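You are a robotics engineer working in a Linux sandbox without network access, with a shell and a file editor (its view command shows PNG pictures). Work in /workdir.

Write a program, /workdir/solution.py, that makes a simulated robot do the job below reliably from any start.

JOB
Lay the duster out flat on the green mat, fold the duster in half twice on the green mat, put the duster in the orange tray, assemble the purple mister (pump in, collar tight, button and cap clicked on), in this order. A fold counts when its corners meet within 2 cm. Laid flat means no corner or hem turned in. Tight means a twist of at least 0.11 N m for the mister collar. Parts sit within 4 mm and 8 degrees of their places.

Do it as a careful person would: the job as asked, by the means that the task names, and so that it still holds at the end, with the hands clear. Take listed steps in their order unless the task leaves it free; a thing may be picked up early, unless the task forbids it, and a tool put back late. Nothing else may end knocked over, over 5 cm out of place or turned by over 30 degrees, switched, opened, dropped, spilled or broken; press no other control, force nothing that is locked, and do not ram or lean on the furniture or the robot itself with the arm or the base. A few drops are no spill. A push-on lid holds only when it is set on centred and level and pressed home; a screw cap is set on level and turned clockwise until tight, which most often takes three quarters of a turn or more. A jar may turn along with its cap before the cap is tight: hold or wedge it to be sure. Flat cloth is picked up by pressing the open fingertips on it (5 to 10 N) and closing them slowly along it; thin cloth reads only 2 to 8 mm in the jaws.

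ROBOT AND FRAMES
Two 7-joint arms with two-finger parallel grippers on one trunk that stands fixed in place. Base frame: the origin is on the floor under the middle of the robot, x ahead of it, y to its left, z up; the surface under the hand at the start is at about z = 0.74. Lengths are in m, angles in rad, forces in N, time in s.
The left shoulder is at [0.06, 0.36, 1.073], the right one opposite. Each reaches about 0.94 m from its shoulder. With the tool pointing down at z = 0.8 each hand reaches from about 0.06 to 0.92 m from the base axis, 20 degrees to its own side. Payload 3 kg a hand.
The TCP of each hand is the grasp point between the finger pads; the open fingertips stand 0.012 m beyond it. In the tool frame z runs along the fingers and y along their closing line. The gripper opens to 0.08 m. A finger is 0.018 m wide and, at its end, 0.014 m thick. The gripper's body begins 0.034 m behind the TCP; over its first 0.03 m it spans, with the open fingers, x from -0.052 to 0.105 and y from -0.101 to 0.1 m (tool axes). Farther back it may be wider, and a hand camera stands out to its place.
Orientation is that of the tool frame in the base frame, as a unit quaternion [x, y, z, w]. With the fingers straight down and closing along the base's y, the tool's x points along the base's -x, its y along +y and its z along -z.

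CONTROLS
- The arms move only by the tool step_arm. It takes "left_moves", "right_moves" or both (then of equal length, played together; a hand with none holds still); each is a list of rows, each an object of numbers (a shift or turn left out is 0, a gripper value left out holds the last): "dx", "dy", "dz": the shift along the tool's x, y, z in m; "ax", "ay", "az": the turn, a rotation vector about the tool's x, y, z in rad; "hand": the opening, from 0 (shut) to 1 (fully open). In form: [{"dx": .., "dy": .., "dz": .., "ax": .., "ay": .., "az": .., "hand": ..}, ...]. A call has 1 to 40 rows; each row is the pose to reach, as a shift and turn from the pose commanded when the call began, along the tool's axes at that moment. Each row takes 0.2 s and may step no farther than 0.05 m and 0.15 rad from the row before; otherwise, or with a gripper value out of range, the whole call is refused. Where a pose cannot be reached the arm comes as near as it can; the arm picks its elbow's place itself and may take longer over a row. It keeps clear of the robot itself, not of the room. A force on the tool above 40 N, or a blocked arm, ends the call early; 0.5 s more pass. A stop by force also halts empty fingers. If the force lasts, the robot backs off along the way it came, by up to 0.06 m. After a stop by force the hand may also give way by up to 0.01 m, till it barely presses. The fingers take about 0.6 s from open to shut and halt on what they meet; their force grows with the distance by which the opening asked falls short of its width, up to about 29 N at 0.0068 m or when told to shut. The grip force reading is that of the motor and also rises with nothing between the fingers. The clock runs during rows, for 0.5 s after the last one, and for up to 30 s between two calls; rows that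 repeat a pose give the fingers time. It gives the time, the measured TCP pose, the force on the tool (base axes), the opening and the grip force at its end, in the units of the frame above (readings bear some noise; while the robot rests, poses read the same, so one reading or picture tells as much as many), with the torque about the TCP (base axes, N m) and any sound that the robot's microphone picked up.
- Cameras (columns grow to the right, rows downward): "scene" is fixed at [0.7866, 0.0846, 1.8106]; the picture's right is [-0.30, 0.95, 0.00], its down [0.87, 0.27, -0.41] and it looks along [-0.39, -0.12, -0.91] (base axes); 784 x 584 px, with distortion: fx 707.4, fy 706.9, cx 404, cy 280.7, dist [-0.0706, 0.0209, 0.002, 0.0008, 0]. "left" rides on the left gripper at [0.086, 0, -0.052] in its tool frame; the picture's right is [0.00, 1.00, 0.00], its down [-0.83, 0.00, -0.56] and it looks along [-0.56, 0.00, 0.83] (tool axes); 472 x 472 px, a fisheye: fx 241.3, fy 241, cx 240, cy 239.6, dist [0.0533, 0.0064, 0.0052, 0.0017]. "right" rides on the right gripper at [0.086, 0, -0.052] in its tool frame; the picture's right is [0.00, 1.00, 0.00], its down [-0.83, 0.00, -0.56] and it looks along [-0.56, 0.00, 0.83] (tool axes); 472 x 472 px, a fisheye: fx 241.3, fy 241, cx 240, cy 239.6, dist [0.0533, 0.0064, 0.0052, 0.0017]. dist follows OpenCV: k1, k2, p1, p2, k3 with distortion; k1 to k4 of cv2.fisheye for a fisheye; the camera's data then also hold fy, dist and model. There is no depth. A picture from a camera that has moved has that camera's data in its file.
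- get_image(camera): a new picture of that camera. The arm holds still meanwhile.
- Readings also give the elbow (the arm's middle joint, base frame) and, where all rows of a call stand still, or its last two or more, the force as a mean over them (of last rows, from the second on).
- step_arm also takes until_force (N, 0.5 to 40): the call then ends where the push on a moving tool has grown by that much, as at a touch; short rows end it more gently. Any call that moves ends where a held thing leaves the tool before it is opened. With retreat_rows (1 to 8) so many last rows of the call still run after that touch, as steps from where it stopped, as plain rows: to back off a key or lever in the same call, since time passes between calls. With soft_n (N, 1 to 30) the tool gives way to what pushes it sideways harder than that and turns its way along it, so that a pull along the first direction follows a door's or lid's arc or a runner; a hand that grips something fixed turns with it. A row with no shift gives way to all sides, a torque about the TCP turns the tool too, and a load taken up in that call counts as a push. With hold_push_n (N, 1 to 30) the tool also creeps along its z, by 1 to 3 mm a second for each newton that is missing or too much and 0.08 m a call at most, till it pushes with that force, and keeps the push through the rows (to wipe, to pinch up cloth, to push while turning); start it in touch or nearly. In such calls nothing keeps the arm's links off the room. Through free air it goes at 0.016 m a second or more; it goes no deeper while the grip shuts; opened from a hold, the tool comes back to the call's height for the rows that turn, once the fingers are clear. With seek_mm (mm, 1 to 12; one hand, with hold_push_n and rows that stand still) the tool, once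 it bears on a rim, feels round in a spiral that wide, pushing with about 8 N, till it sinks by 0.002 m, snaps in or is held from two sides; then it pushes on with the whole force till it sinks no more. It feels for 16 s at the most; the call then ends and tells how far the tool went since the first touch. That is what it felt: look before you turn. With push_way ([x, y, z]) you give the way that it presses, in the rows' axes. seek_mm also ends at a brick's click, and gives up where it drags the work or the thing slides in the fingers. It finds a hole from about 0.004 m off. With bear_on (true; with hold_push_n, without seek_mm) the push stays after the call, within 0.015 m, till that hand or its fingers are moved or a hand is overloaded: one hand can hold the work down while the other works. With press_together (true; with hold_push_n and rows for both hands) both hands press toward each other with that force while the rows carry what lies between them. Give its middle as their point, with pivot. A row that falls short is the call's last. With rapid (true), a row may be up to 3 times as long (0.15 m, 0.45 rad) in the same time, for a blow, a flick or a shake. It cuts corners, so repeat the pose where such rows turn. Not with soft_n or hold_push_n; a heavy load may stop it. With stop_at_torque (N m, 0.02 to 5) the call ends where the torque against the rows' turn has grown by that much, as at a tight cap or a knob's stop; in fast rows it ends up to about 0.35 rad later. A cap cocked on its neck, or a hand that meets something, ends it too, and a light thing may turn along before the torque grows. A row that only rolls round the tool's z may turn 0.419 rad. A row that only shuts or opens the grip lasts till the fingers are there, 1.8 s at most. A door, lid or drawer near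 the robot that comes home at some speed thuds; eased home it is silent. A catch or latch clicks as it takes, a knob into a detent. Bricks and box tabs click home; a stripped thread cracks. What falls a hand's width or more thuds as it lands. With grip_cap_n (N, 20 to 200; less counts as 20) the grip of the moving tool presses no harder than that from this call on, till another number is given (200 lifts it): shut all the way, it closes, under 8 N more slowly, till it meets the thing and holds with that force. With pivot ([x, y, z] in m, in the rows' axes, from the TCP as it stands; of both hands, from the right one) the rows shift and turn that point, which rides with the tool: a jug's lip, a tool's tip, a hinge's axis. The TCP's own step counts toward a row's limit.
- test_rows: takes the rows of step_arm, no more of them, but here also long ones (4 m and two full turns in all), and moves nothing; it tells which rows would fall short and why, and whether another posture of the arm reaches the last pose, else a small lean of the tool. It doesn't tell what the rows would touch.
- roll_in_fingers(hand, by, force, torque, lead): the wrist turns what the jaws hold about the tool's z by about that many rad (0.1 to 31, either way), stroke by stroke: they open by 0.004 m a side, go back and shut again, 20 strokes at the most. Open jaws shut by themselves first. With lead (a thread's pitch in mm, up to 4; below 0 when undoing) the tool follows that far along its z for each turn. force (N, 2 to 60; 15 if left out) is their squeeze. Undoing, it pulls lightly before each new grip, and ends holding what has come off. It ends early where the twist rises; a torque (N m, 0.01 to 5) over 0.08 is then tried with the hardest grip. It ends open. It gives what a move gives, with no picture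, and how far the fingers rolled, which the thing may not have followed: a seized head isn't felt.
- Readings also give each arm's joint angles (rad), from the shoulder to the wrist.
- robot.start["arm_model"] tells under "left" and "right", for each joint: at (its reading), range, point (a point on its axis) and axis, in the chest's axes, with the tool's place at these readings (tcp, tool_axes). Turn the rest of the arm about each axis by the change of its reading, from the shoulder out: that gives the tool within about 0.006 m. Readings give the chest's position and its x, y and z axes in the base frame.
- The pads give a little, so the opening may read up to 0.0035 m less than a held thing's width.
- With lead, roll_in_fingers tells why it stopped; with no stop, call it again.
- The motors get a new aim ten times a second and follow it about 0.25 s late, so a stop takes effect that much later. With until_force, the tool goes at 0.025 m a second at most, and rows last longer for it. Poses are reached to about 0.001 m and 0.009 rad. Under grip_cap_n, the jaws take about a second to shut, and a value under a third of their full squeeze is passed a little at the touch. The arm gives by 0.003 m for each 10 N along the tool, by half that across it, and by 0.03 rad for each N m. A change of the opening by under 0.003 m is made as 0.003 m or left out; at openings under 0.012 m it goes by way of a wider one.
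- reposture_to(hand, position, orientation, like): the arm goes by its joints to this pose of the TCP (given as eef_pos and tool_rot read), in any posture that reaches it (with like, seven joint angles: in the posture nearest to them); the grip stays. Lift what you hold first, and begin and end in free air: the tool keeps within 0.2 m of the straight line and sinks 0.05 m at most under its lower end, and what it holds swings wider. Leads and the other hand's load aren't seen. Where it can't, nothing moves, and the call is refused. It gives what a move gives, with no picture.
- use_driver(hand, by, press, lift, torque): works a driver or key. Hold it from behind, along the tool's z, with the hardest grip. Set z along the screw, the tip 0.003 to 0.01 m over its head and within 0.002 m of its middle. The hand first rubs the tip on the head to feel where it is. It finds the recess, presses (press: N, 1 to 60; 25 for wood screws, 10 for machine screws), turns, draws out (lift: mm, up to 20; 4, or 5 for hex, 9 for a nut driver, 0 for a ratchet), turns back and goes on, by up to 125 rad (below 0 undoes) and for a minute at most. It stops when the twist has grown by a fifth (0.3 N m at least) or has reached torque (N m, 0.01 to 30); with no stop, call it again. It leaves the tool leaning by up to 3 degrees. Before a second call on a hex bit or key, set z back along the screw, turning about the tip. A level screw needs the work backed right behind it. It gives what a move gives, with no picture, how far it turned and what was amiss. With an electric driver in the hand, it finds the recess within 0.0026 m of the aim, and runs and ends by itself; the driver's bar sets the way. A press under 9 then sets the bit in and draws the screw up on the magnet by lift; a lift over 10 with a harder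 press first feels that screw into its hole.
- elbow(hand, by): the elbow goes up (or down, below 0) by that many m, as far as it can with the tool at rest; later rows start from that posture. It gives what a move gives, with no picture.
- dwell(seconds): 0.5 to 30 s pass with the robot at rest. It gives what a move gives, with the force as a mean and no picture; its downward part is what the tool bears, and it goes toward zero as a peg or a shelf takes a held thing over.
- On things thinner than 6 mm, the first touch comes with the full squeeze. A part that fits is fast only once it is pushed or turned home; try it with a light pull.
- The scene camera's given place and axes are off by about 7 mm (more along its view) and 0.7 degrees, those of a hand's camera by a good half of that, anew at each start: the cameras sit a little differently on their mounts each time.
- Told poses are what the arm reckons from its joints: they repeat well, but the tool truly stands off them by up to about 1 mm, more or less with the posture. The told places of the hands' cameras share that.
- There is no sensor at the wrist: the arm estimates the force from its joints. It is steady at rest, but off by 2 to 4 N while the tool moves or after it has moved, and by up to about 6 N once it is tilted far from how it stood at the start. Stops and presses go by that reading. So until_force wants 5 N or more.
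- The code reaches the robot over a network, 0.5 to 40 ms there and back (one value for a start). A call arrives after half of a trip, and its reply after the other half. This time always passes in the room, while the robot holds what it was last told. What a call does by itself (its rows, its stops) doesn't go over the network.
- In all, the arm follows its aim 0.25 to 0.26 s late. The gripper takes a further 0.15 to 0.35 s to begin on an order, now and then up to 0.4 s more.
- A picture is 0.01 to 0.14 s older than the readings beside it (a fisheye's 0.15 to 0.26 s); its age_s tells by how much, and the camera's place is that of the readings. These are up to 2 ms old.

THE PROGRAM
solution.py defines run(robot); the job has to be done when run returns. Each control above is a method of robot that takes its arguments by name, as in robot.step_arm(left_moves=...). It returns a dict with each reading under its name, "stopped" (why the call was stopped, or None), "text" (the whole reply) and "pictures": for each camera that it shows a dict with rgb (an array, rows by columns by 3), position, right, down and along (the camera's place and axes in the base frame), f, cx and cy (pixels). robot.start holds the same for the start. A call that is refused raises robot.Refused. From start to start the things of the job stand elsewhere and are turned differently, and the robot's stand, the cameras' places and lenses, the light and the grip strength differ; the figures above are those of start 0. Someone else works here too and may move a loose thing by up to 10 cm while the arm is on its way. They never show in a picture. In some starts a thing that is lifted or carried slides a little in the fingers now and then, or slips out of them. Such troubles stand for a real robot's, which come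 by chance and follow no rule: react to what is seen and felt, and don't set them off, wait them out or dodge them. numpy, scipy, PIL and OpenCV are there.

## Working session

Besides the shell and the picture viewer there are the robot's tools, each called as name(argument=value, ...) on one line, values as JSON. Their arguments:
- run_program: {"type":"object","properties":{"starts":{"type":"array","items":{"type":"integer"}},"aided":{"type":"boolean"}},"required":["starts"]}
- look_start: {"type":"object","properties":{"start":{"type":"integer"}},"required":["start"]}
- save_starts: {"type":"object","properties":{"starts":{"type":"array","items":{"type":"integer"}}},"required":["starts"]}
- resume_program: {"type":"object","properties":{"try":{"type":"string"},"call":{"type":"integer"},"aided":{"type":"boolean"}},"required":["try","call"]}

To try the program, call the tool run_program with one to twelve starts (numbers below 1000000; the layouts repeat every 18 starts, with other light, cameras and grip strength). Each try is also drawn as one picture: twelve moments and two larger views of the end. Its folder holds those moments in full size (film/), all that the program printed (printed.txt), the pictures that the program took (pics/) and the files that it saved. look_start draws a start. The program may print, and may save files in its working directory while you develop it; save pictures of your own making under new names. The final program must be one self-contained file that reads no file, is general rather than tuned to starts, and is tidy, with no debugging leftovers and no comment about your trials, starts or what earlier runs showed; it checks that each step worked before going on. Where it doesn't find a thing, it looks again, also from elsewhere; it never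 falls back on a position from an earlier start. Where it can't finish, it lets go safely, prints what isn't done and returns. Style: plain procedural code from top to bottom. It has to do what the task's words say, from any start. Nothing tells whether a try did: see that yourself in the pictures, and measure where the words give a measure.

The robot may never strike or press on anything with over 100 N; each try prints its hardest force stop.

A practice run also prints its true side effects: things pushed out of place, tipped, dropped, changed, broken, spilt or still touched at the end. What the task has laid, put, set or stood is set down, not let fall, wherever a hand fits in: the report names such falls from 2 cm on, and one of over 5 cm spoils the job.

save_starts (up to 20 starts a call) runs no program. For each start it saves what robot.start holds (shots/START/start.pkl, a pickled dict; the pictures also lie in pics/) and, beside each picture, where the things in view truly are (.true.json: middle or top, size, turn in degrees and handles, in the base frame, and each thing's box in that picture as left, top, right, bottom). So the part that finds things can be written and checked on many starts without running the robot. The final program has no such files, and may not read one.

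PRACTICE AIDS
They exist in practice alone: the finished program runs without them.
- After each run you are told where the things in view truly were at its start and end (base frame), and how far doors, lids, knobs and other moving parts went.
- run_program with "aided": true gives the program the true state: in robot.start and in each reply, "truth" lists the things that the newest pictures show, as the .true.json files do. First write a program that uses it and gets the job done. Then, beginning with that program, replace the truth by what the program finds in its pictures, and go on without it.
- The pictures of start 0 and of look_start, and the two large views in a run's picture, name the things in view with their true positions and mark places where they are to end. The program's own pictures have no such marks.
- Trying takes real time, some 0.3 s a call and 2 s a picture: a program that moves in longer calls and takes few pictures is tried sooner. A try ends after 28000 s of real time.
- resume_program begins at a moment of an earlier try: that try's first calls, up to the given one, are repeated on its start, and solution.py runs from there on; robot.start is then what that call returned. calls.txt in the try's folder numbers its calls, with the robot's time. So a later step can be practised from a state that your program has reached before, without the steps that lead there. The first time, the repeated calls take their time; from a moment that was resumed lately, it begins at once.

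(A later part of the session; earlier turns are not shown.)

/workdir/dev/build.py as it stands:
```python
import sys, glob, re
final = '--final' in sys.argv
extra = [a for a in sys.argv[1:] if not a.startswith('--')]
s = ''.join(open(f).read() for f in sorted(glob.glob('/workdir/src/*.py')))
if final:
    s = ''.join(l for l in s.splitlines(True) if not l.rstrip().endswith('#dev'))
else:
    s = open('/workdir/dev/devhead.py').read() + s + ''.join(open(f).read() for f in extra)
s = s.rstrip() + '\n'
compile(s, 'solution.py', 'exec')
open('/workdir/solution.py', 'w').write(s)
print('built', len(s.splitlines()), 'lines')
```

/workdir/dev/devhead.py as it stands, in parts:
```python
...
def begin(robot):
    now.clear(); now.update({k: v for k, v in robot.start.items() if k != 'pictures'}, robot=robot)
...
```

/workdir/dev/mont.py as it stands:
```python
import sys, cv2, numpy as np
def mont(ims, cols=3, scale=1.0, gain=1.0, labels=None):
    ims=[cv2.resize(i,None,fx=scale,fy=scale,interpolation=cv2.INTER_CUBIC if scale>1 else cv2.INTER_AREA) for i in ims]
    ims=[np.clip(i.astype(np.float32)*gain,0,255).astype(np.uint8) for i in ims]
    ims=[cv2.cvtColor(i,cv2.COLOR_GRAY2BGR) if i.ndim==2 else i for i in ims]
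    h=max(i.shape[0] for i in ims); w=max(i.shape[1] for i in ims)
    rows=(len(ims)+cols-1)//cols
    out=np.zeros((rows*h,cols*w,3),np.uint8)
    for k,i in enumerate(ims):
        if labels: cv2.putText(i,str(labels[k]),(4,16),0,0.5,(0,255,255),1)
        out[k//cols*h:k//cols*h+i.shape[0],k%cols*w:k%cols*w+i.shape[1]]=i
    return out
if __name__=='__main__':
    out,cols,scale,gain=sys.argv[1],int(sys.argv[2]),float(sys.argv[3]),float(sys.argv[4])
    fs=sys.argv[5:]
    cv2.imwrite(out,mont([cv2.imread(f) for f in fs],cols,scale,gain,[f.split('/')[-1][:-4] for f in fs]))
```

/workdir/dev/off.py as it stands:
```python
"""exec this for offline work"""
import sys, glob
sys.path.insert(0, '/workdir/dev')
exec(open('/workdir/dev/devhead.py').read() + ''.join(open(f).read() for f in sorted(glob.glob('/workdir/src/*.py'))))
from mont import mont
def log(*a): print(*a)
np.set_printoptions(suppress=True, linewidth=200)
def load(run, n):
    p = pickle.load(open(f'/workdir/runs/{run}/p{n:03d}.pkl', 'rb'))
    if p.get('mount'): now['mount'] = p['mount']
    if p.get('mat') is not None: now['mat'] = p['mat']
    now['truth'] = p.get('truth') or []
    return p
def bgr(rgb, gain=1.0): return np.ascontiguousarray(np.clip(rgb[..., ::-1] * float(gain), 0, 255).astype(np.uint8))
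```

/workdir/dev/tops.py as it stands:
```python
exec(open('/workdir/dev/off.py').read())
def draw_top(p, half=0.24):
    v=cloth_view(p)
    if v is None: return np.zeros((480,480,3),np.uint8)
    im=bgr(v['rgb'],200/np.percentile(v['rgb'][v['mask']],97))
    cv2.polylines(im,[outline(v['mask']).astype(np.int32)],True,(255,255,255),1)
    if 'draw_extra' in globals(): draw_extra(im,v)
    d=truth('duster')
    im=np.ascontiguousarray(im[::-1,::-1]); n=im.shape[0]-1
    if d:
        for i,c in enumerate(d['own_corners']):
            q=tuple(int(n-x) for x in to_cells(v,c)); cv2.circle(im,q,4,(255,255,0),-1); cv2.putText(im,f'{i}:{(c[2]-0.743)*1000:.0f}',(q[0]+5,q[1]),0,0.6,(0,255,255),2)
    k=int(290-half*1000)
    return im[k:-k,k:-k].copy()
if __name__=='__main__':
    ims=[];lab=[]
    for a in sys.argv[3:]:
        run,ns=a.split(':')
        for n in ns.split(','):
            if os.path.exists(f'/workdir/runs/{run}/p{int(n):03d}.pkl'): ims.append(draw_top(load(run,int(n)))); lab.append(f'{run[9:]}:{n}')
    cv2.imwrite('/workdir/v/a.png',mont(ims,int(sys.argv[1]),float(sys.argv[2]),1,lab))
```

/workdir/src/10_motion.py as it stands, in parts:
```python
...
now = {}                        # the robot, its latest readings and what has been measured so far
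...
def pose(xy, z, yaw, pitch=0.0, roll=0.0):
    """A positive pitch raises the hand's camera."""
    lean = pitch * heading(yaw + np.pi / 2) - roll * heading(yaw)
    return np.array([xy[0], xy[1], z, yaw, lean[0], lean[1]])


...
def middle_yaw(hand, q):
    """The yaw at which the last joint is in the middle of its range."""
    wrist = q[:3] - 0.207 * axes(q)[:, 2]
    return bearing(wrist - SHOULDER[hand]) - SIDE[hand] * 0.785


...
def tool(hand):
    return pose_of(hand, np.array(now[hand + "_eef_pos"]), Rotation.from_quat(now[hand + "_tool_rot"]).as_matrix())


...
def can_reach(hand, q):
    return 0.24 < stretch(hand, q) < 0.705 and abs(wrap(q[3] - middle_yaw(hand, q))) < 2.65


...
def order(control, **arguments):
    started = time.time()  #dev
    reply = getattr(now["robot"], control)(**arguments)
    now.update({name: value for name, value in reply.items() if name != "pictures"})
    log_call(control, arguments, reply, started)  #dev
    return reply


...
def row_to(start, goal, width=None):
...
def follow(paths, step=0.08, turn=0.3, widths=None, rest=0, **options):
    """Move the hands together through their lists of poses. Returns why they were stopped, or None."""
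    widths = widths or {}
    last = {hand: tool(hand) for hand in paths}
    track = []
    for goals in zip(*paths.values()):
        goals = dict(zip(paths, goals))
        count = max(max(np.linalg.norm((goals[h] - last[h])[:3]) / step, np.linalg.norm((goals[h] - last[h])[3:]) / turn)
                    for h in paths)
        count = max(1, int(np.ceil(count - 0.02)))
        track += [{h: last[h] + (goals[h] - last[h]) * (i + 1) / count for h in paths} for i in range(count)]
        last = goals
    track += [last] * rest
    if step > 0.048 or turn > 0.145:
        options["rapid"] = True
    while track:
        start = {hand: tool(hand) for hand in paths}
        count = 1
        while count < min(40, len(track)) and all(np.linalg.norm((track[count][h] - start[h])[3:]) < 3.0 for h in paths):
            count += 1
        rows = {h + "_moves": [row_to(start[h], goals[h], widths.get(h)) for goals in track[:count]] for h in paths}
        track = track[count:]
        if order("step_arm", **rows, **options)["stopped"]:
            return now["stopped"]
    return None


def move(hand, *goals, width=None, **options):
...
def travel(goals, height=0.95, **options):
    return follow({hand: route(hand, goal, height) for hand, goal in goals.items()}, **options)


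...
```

View /workdir/v/a.png

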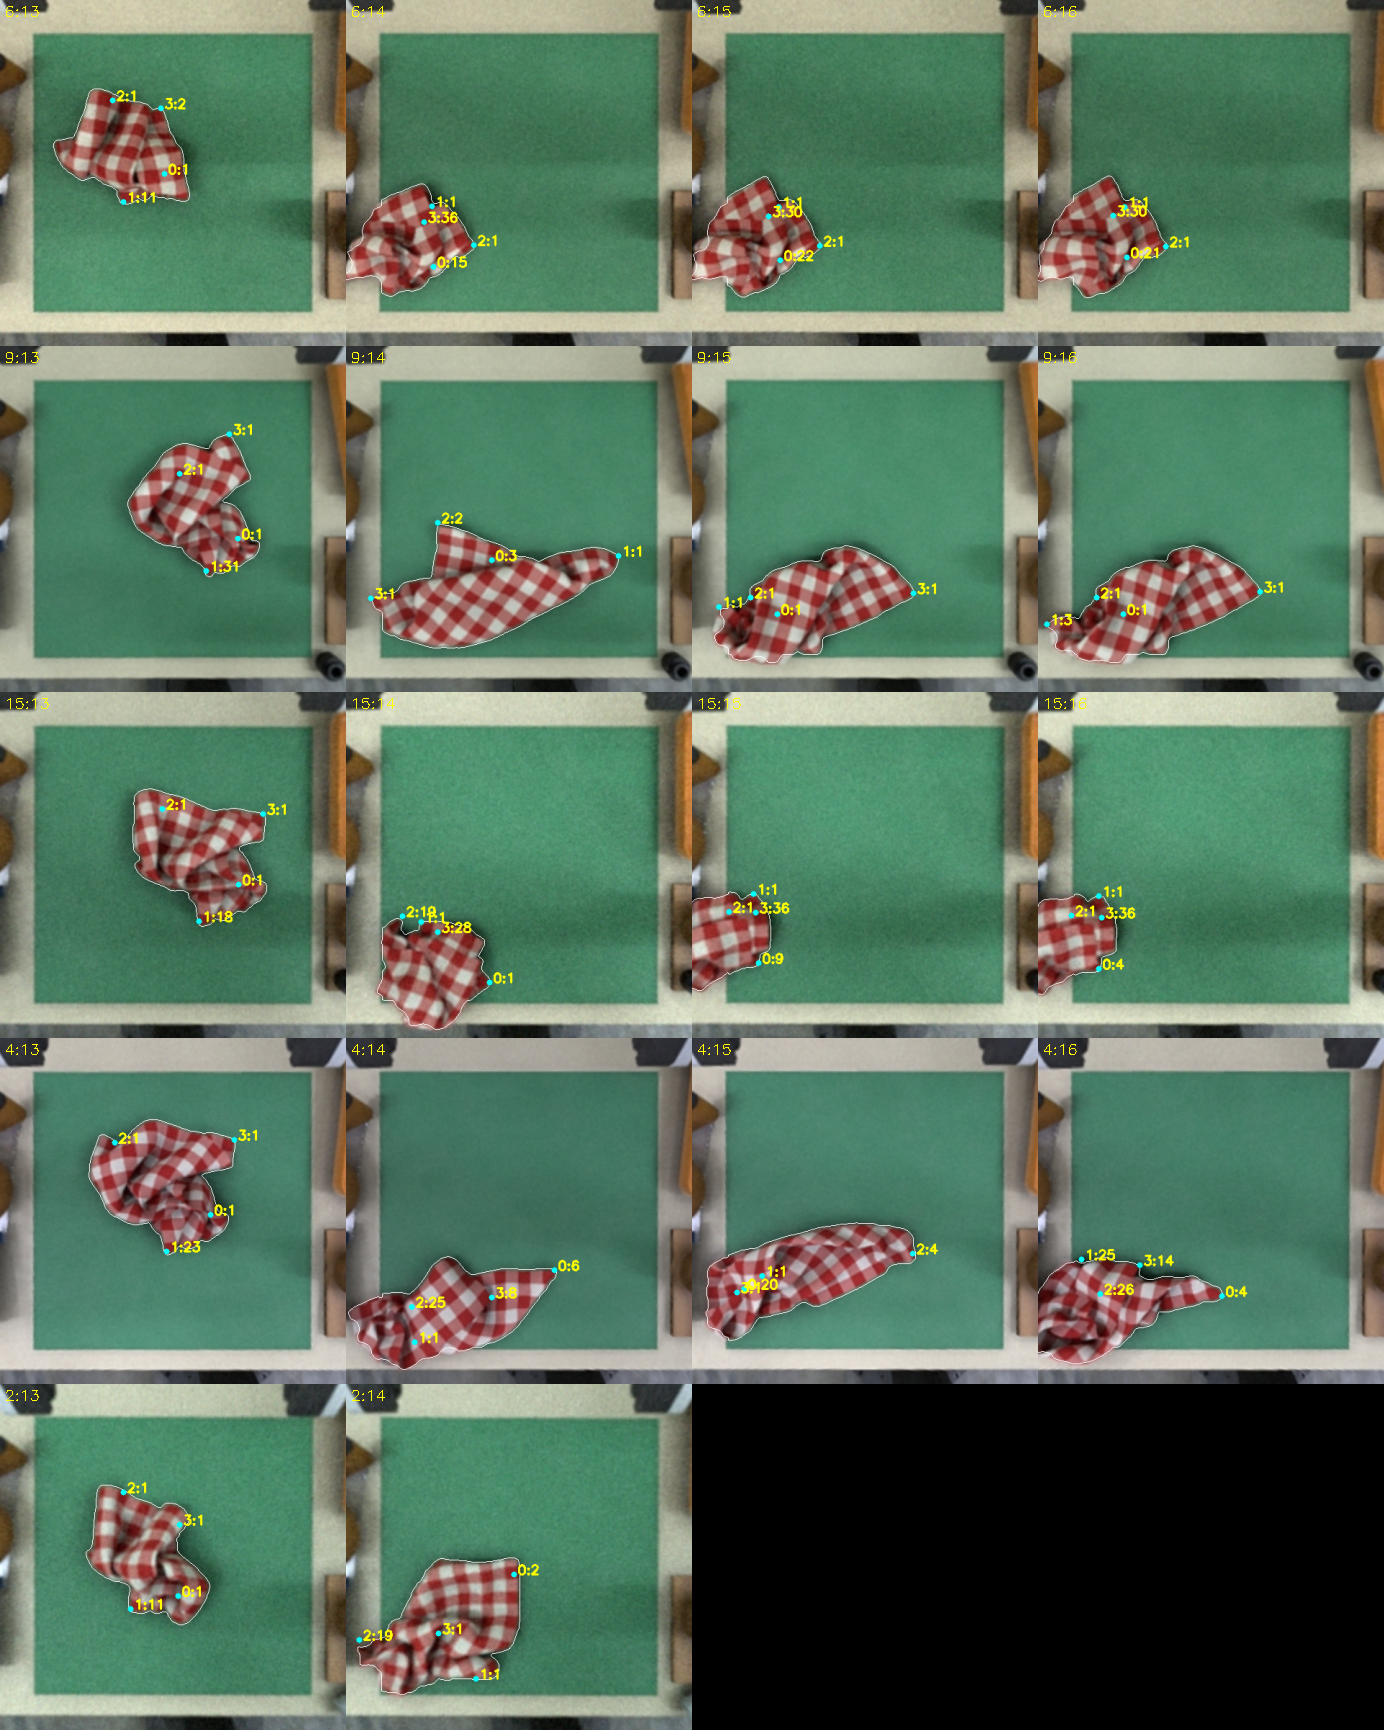

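```bash
cd /workdir; python3 - <<'EOF'
s=open('src/10_motion.py').read()
s=s.replace("SIDE[hand] * 0.785","SIDE[hand] * 0.9").replace("middle_yaw(hand, q))) < 2.65","middle_yaw(hand, q))) < 2.35")
s=s.replace('''        if order("step_arm", **rows, **options)["stopped"]:
            return now["stopped"]
    return None''','''        if order("step_arm", **rows, **options)["stopped"]:
            return now["stopped"]
        if any(np.linalg.norm(gap[:3]) > 0.02 or np.linalg.norm(gap[3:]) > 0.1 for gap in (tool(h) - aim[h] for h in paths)):
            return "out of reach"
    return None''').replace("        track = track[count:]\n","        aim, track = track[count - 1], track[count:]\n")
open('src/10_motion.py','w').write(s)
EOF
cat > dev/e7.py <<'EOF'
def feasible(hand, goals):
    st=tool(hand)
    r=now['robot'].test_rows(**{hand+'_moves':[row_to(st,g) for g in goals]})
    return r
def run(robot):
    begin(robot)
    travel({'left':pose([0.45,0.6],1.1,0.0),'right':pose([0.45,-0.2],1.05,0.0)})
    first=True
    for p in ([0.45,0.0,0.97],[0.55,0.2,0.97]):
        for pitch in (-1.0,-1.25,-1.5):
            s=''
            for yaw in np.arange(-0.4,2.9,0.4):
                q=pose(p,p[2],yaw,pitch)
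                r=feasible('right',[pose(p,p[2],yaw/2),pose(p,p[2],yaw),q])
                if first: log(r); first=False
                ok='short' not in r['text'].split('\n')[0] or 'no row' in r['text']
                s+=f" {yaw:.1f}:{r['text'][:7]}"
            log(p,pitch,s)
    for p in ([0.39,-0.188,0.9],[0.59,-0.088,0.9],[0.44,-0.038,0.9]):
        for pitch in (1.25,1.57):
            s=''
            for yaw in np.arange(-1.6,4.5,0.4):
                r=feasible('right',[pose(p,1.0,yaw/2),pose(p,1.0,yaw),pose(p,p[2],yaw,pitch)])
                s+=f" {yaw:.1f}:{r['text'][:7]}"
            log(p,pitch,s)
    log(r)
EOF
python3 dev/build.py dev/e7.py
```

```text
built 504 lines
```

run_program(starts=[0])

```text
start 0: the program ran to its end; ended at 8 s after 151 calls; force stops 0; side effects: none; picture: runs/009_start0/film.png
truly, at the start (base frame, m): duster middle [0.553, 0.104, 0.759], its own corners [[0.503, 0.028, 0.744], [0.453, 0.104, 0.749], [0.626, 0.138, 0.744], [0.663, 0.053, 0.745]], 32% lying open; green mat top [0.525, 0.068, 0.743], turned 90.0 degrees; duster tray top [0.64, -0.265, 0.744], turned -94.0 degrees; mister pump middle [0.459, -0.335, 0.817], turned -90.0 degrees; mister collar middle [0.368, -0.254, 0.76], turned -96.0 degrees; spray button middle [0.353, -0.185, 0.756], turned -23.0 degrees; mister cap middle [0.404, -0.337, 0.762], turned -43.0 degrees; mister bottle middle [0.44, -0.188, 0.81], turned -90.0 degrees; turmeric pot middle [0.375, -0.425, 0.767], turned 90.0 degrees; salt pot middle [0.455, -0.425, 0.767], turned 90.0 degrees; mister board middle [0.425, -0.25, 0.786], turned -90.0 degrees; coriander pot middle [0.535, -0.425, 0.767], turned 90.0 degrees; cardamom pot middle [0.375,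 -0.507, 0.767], turned 90.0 degrees; pepper pot middle [0.455, -0.507, 0.767], turned 90.0 degrees; chilli pot middle [0.535, -0.507, 0.767], turned 90.0 degrees; cumin pot middle [0.615, -0.425, 0.767], turned 90.0 degrees
truly, at the end (base frame, m): duster middle [0.553, 0.104, 0.759], its own corners [[0.503, 0.028, 0.744], [0.453, 0.104, 0.749], [0.626, 0.138, 0.744], [0.663, 0.053, 0.745]], 32% lying open; green mat top [0.525, 0.068, 0.743], turned 90.0 degrees; duster tray top [0.64, -0.265, 0.744], turned -94.0 degrees; mister pump middle [0.459, -0.335, 0.817], turned -90.0 degrees; mister collar middle [0.368, -0.254, 0.76], turned -96.0 degrees; spray button middle [0.353, -0.185, 0.756], turned -23.0 degrees; mister cap middle [0.404, -0.337, 0.762], turned -43.0 degrees; mister bottle middle [0.44, -0.188, 0.81], turned -90.0 degrees; mister board middle [0.425, -0.25, 0.786], turned -90.0 degrees; brown carton back wall middle [0.485, 0.52, 0.751], turned to 178.0 degrees (shut 90.0, open 0.0); salt pot middle [0.455, -0.425, 0.767], turned 90.0 degrees; brown carton back bottom flap middle [0.396, 0.52, 0.751], turned to 0.0 degrees (shut 90.0, open 0.0); orange tray middle [0.64, -0.265, 0.757], turned -94.0 degrees; brown carton left wall middle [0.485, 0.7, 0.748], turned to 2.0 degrees (shut 90.0, open 0.0); turmeric pot middle [0.375, -0.425, 0.767], turned 90.0 degrees; brown carton front bottom flap middle [0.396, 0.67, 0.742], turned to 0.0 degrees (shut 90.0, open 0.0)
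truly, parts that move: brown carton back wall turns from 90 (shut) to 0 (open) degrees: 178 at the start, 178 to 178 on the way, 178 at the end; brown carton back bottom flap turns from 90 (shut) to 0 (open) degrees: 0 at the start, 0 to 0 on the way, 0 at the end; brown carton left wall turns from 90 (shut) to 0 (open) degrees: 2 at the start, 2 to 2 on the way, 2 at the end; brown carton front bottom flap turns from 90 (shut) to 0 (open) degrees: 0 at the start, 0 to 0 on the way, 0 at the end
```

```bash
cd /workdir; cut -c1-420 runs/009_start0/log.txt
```

```text
#1 t=2.5 (2s)  n9  L [0.4503, 0.6001, 1.0996] [-0.0, -0.0, -0.0] F[0.5, 0.4, -0.9] w0.08 R [0.4502, -0.1999, 1.05] [0.0, -0.0, -0.0] F[-1.5, -3.3, -2.2] w0.08 
{'stopped': None, 'text': 'every row is in reach', 'every row is in reach': '', 'pictures': {}}
[0.45, 0.0, 0.97] -1.0  -0.4:every r 0.0:every r 0.4:every r 0.8:every r 1.2:every r 1.6:every r 2.0:every r 2.4:every r 2.8:every r
[0.45, 0.0, 0.97] -1.25  -0.4:every r 0.0:every r 0.4:every r 0.8:every r 1.2:every r 1.6:every r 2.0:every r 2.4:every r 2.8:every r
[0.45, 0.0, 0.97] -1.5  -0.4:every r 0.0:every r 0.4:right h 0.8:right h 1.2:every r 1.6:every r 2.0:every r 2.4:every r 2.8:every r
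[0.55, 0.2, 0.97] -1.0  -0.4:every r 0.0:every r 0.4:every r 0.8:every r 1.2:every r 1.6:every r 2.0:every r 2.4:every r 2.8:right h
[0.55, 0.2, 0.97] -1.25  -0.4:every r 0.0:every r 0.4:every r 0.8:every r 1.2:every r 1.6:every r 2.0:every r 2.4:every r 2.8:right h
[0.55, 0.2, 0.97] -1.5  -0.4:every r 0.0:every r 0.4:every r 0.8:right h 1.2:every r 1.6:every r 2.0:every r 2.4:every r 2.8:right h
[0.39, -0.188, 0.9] 1.25  -1.6:every r -1.2:every r -0.8:every r -0.4:every r -0.0:every r 0.4:every r 0.8:every r 1.2:every r 1.6:every r 2.0:every r 2.4:every r 2.8:every r 3.2:right h 3.6:right h 4.0:every r 4.4:every r
[0.39, -0.188, 0.9] 1.57  -1.6:every r -1.2:every r -0.8:every r -0.4:every r -0.0:every r 0.4:every r 0.8:every r 1.2:every r 1.6:every r 2.0:every r 2.4:every r 2.8:every r 3.2:right h 3.6:right h 4.0:every r 4.4:every r
[0.59, -0.088, 0.9] 1.25  -1.6:every r -1.2:every r -0.8:every r -0.4:every r -0.0:right h 0.4:right h 0.8:right h 1.2:every r 1.6:every r 2.0:every r 2.4:every r 2.8:every r 3.2:right h 3.6:right h 4.0:every r 4.4:every r
[0.59, -0.088, 0.9] 1.57  -1.6:every r -1.2:every r -0.8:every r -0.4:every r -0.0:right h 0.4:right h 0.8:right h 1.2:right h 1.6:every r 2.0:every r 2.4:every r 2.8:every r 3.2:right h 3.6:right h 4.0:every r 4.4:every r
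[0.44, -0.038, 0.9] 1.25  -1.6:every r -1.2:every r -0.8:every r -0.4:every r -0.0:every r 0.4:every r 0.8:every r 1.2:every r 1.6:every r 2.0:every r 2.4:every r 2.8:every r 3.2:right h 3.6:right h 4.0:right h 4.4:every r
[0.44, -0.038, 0.9] 1.57  -1.6:every r -1.2:every r -0.8:every r -0.4:every r -0.0:every r 0.4:every r 0.8:every r 1.2:every r 1.6:every r 2.0:every r 2.4:every r 2.8:every r 3.2:right h 3.6:right h 4.0:right h 4.4:every r
{'stopped': None, 'text': 'every row is in reach', 'every row is in reach': '', 'pictures': {}}
```

```bash
cd /workdir && ls && ls dev src runs && cat src/10_motion.py
```

```text
dev
pics
runs
shots
solution.py
src
start0
v
dev:
base.py
build.py
cam.py
devhead.py
e1.py
e2.py
e3.py
e4.py
e5.py
e6.py
e7.py
mont.py
off.py
t1.py
t2.py
tops.py
x.py

runs:
002_start0
003_start0
004_start0
005_start0
006_start0
007_start0
007_start18
007_start4
008_start11
008_start13
008_start15
008_start16
008_start17
008_start2
008_start4
008_start6
008_start9
009_start0

src:
10_motion.py
20_camera.py
30_mat.py
40_cloth_see.py
import cv2
import numpy as np
from scipy import ndimage
from scipy.optimize import least_squares
from scipy.spatial.transform import Rotation

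cv2.setNumThreads(1)

TABLE = 0.74
TIP = 0.012                     # the fingertips stand this far beyond the TCP
FULL_OPEN = 0.08
HANDS = ("left", "right")
SIDE = {"left": 1.0, "right": -1.0}
SHOULDER = {"left": np.array([0.06, 0.36, 1.073]), "right": np.array([0.06, -0.36, 1.073])}
DOWN = np.diag([-1.0, 1.0, -1.0])
UP = np.array([0.0, 0.0, 1.0])

now = {}                        # the robot, its latest readings and what has been measured so far


# ---------------------------------------------------------------- poses
# A pose is [x, y, z, yaw, lean_x, lean_y]: the tool points down, is turned by yaw about the vertical
# (its camera then lies toward yaw + pi) and is leaned by a level rotation vector.

def unit(v):
    v = np.asarray(v, float)
    return v / (np.linalg.norm(v) + 1e-12)


def heading(angle):
    return np.array([np.cos(angle), np.sin(angle)])


def bearing(v):
    return float(np.arctan2(v[1], v[0]))


def wrap(angle):
    return (angle + np.pi) % (2 * np.pi) - np.pi


def turned(vector):
    return Rotation.from_rotvec(vector).as_matrix()


def pose(xy, z, yaw, pitch=0.0, roll=0.0):
    """A positive pitch raises the hand's camera."""
    lean = pitch * heading(yaw + np.pi / 2) - roll * heading(yaw)
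    return np.array([xy[0], xy[1], z, yaw, lean[0], lean[1]])


def shifted(q, by):
    return q + np.r_[by, np.zeros(6 - len(by))]


def axes(q):
    return turned([q[4], q[5], 0.0]) @ turned([0.0, 0.0, q[3]]) @ DOWN


def middle_yaw(hand, q):
    """The yaw at which the last joint is in the middle of its range."""
    wrist = q[:3] - 0.207 * axes(q)[:, 2]
    return bearing(wrist - SHOULDER[hand]) - SIDE[hand] * 0.9


def unwound(hand, q):
    """The same pose with the yaw counted so that the wrist can turn to it."""
    middle = middle_yaw(hand, q)
    return np.r_[q[:3], middle + wrap(q[3] - middle), q[4:]]


def pose_of(hand, point, matrix):
    swing = np.cross(-UP, matrix[:, 2])
    lean = unit(swing) * np.arctan2(np.linalg.norm(swing), -matrix[2, 2])
    upright = turned(-lean) @ matrix @ DOWN
    return unwound(hand, np.r_[point, bearing(upright[:, 0]), lean[:2]])


def tool(hand):
    return pose_of(hand, np.array(now[hand + "_eef_pos"]), Rotation.from_quat(now[hand + "_tool_rot"]).as_matrix())


def stretch(hand, q):
    """The distance from the shoulder to the wrist."""
    along = axes(q)[:, 2]
    back = SHOULDER[hand] - (q[:3] - 0.207 * along)
    return float(np.linalg.norm(back - 0.088 * unit(back - along * (back @ along))))


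def can_reach(hand, q):
    return 0.24 < stretch(hand, q) < 0.705 and abs(wrap(q[3] - middle_yaw(hand, q))) < 2.35


def leaned_to_reach(hand, q):
    """The pose, with the fingers leaning outward as far as the arm needs to get there."""
    out = unit((q[:3] - SHOULDER[hand])[:2])
    for lean in np.arange(0.0, 1.1, 0.02):
        trial = shifted(q, [0, 0, 0, 0, lean * out[1], -lean * out[0]])
        if stretch(hand, trial) < 0.69:
            break
    return trial


# ---------------------------------------------------------------- moving

def order(control, **arguments):
    started = time.time()  #dev
    reply = getattr(now["robot"], control)(**arguments)
    now.update({name: value for name, value in reply.items() if name != "pictures"})
    log_call(control, arguments, reply, started)  #dev
    return reply


def opening(hand):
    return now[hand + "_gripper_width"]


def row_to(start, goal, width=None):
    back = axes(start).T
    change = np.r_[back @ (goal[:3] - start[:3]), Rotation.from_matrix(back @ axes(goal)).as_rotvec()]
    row = dict(zip(("dx", "dy", "dz", "ax", "ay", "az"), map(float, change)))
    if width is not None:
        row["hand"] = float(np.clip(width / FULL_OPEN, 0.0, 1.0))
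    return row


def follow(paths, step=0.08, turn=0.3, widths=None, rest=0, **options):
    """Move the hands together through their lists of poses. Returns why they were stopped, or None."""
    widths = widths or {}
    last = {hand: tool(hand) for hand in paths}
    track = []
    for goals in zip(*paths.values()):
        goals = dict(zip(paths, goals))
        count = max(max(np.linalg.norm((goals[h] - last[h])[:3]) / step, np.linalg.norm((goals[h] - last[h])[3:]) / turn)
                    for h in paths)
        count = max(1, int(np.ceil(count - 0.02)))
        track += [{h: last[h] + (goals[h] - last[h]) * (i + 1) / count for h in paths} for i in range(count)]
        last = goals
    track += [last] * rest
    if step > 0.048 or turn > 0.145:
        options["rapid"] = True
    while track:
        start = {hand: tool(hand) for hand in paths}
        count = 1
        while count < min(40, len(track)) and all(np.linalg.norm((track[count][h] - start[h])[3:]) < 3.0 for h in paths):
            count += 1
        rows = {h + "_moves": [row_to(start[h], goals[h], widths.get(h)) for goals in track[:count]] for h in paths}
        aim, track = track[count - 1], track[count:]
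        if order("step_arm", **rows, **options)["stopped"]:
            return now["stopped"]
        if any(np.linalg.norm(gap[:3]) > 0.02 or np.linalg.norm(gap[3:]) > 0.1 for gap in (tool(h) - aim[h] for h in paths)):
            return "out of reach"
    return None


def move(hand, *goals, width=None, **options):
    return follow({hand: list(goals)}, widths={hand: width}, **options)


def creep(hand, *goals, step=0.03, **options):
    return move(hand, *goals, step=step, turn=0.14, **options)


def set_jaws(widths, rows=1, **options):
    moves = {hand + "_moves": [{"hand": float(np.clip(width / FULL_OPEN, 0.0, 1.0))}] * rows for hand, width in widths.items()}
    return order("step_arm", **moves, **options)


def route(hand, goal, height):
    """Up to a safe height, across, and down to the goal."""
    start = tool(hand)
    goal = unwound(hand, goal)
    over = [np.r_[q[:2], max(q[2], height), q[3:]] for q in (start, goal)]
    return [leaned_to_reach(hand, q) if q[2] > p[2] + 0.02 else q for q, p in zip(over, (start, goal))] + [goal]


def travel(goals, height=0.95, **options):
    return follow({hand: route(hand, goal, height) for hand, goal in goals.items()}, **options)


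def parking(hand):
    return pose([0.40, SIDE[hand] * 0.42 + now.get("mat", [0.0, 0.1])[1]], 1.08, 0.0)
```

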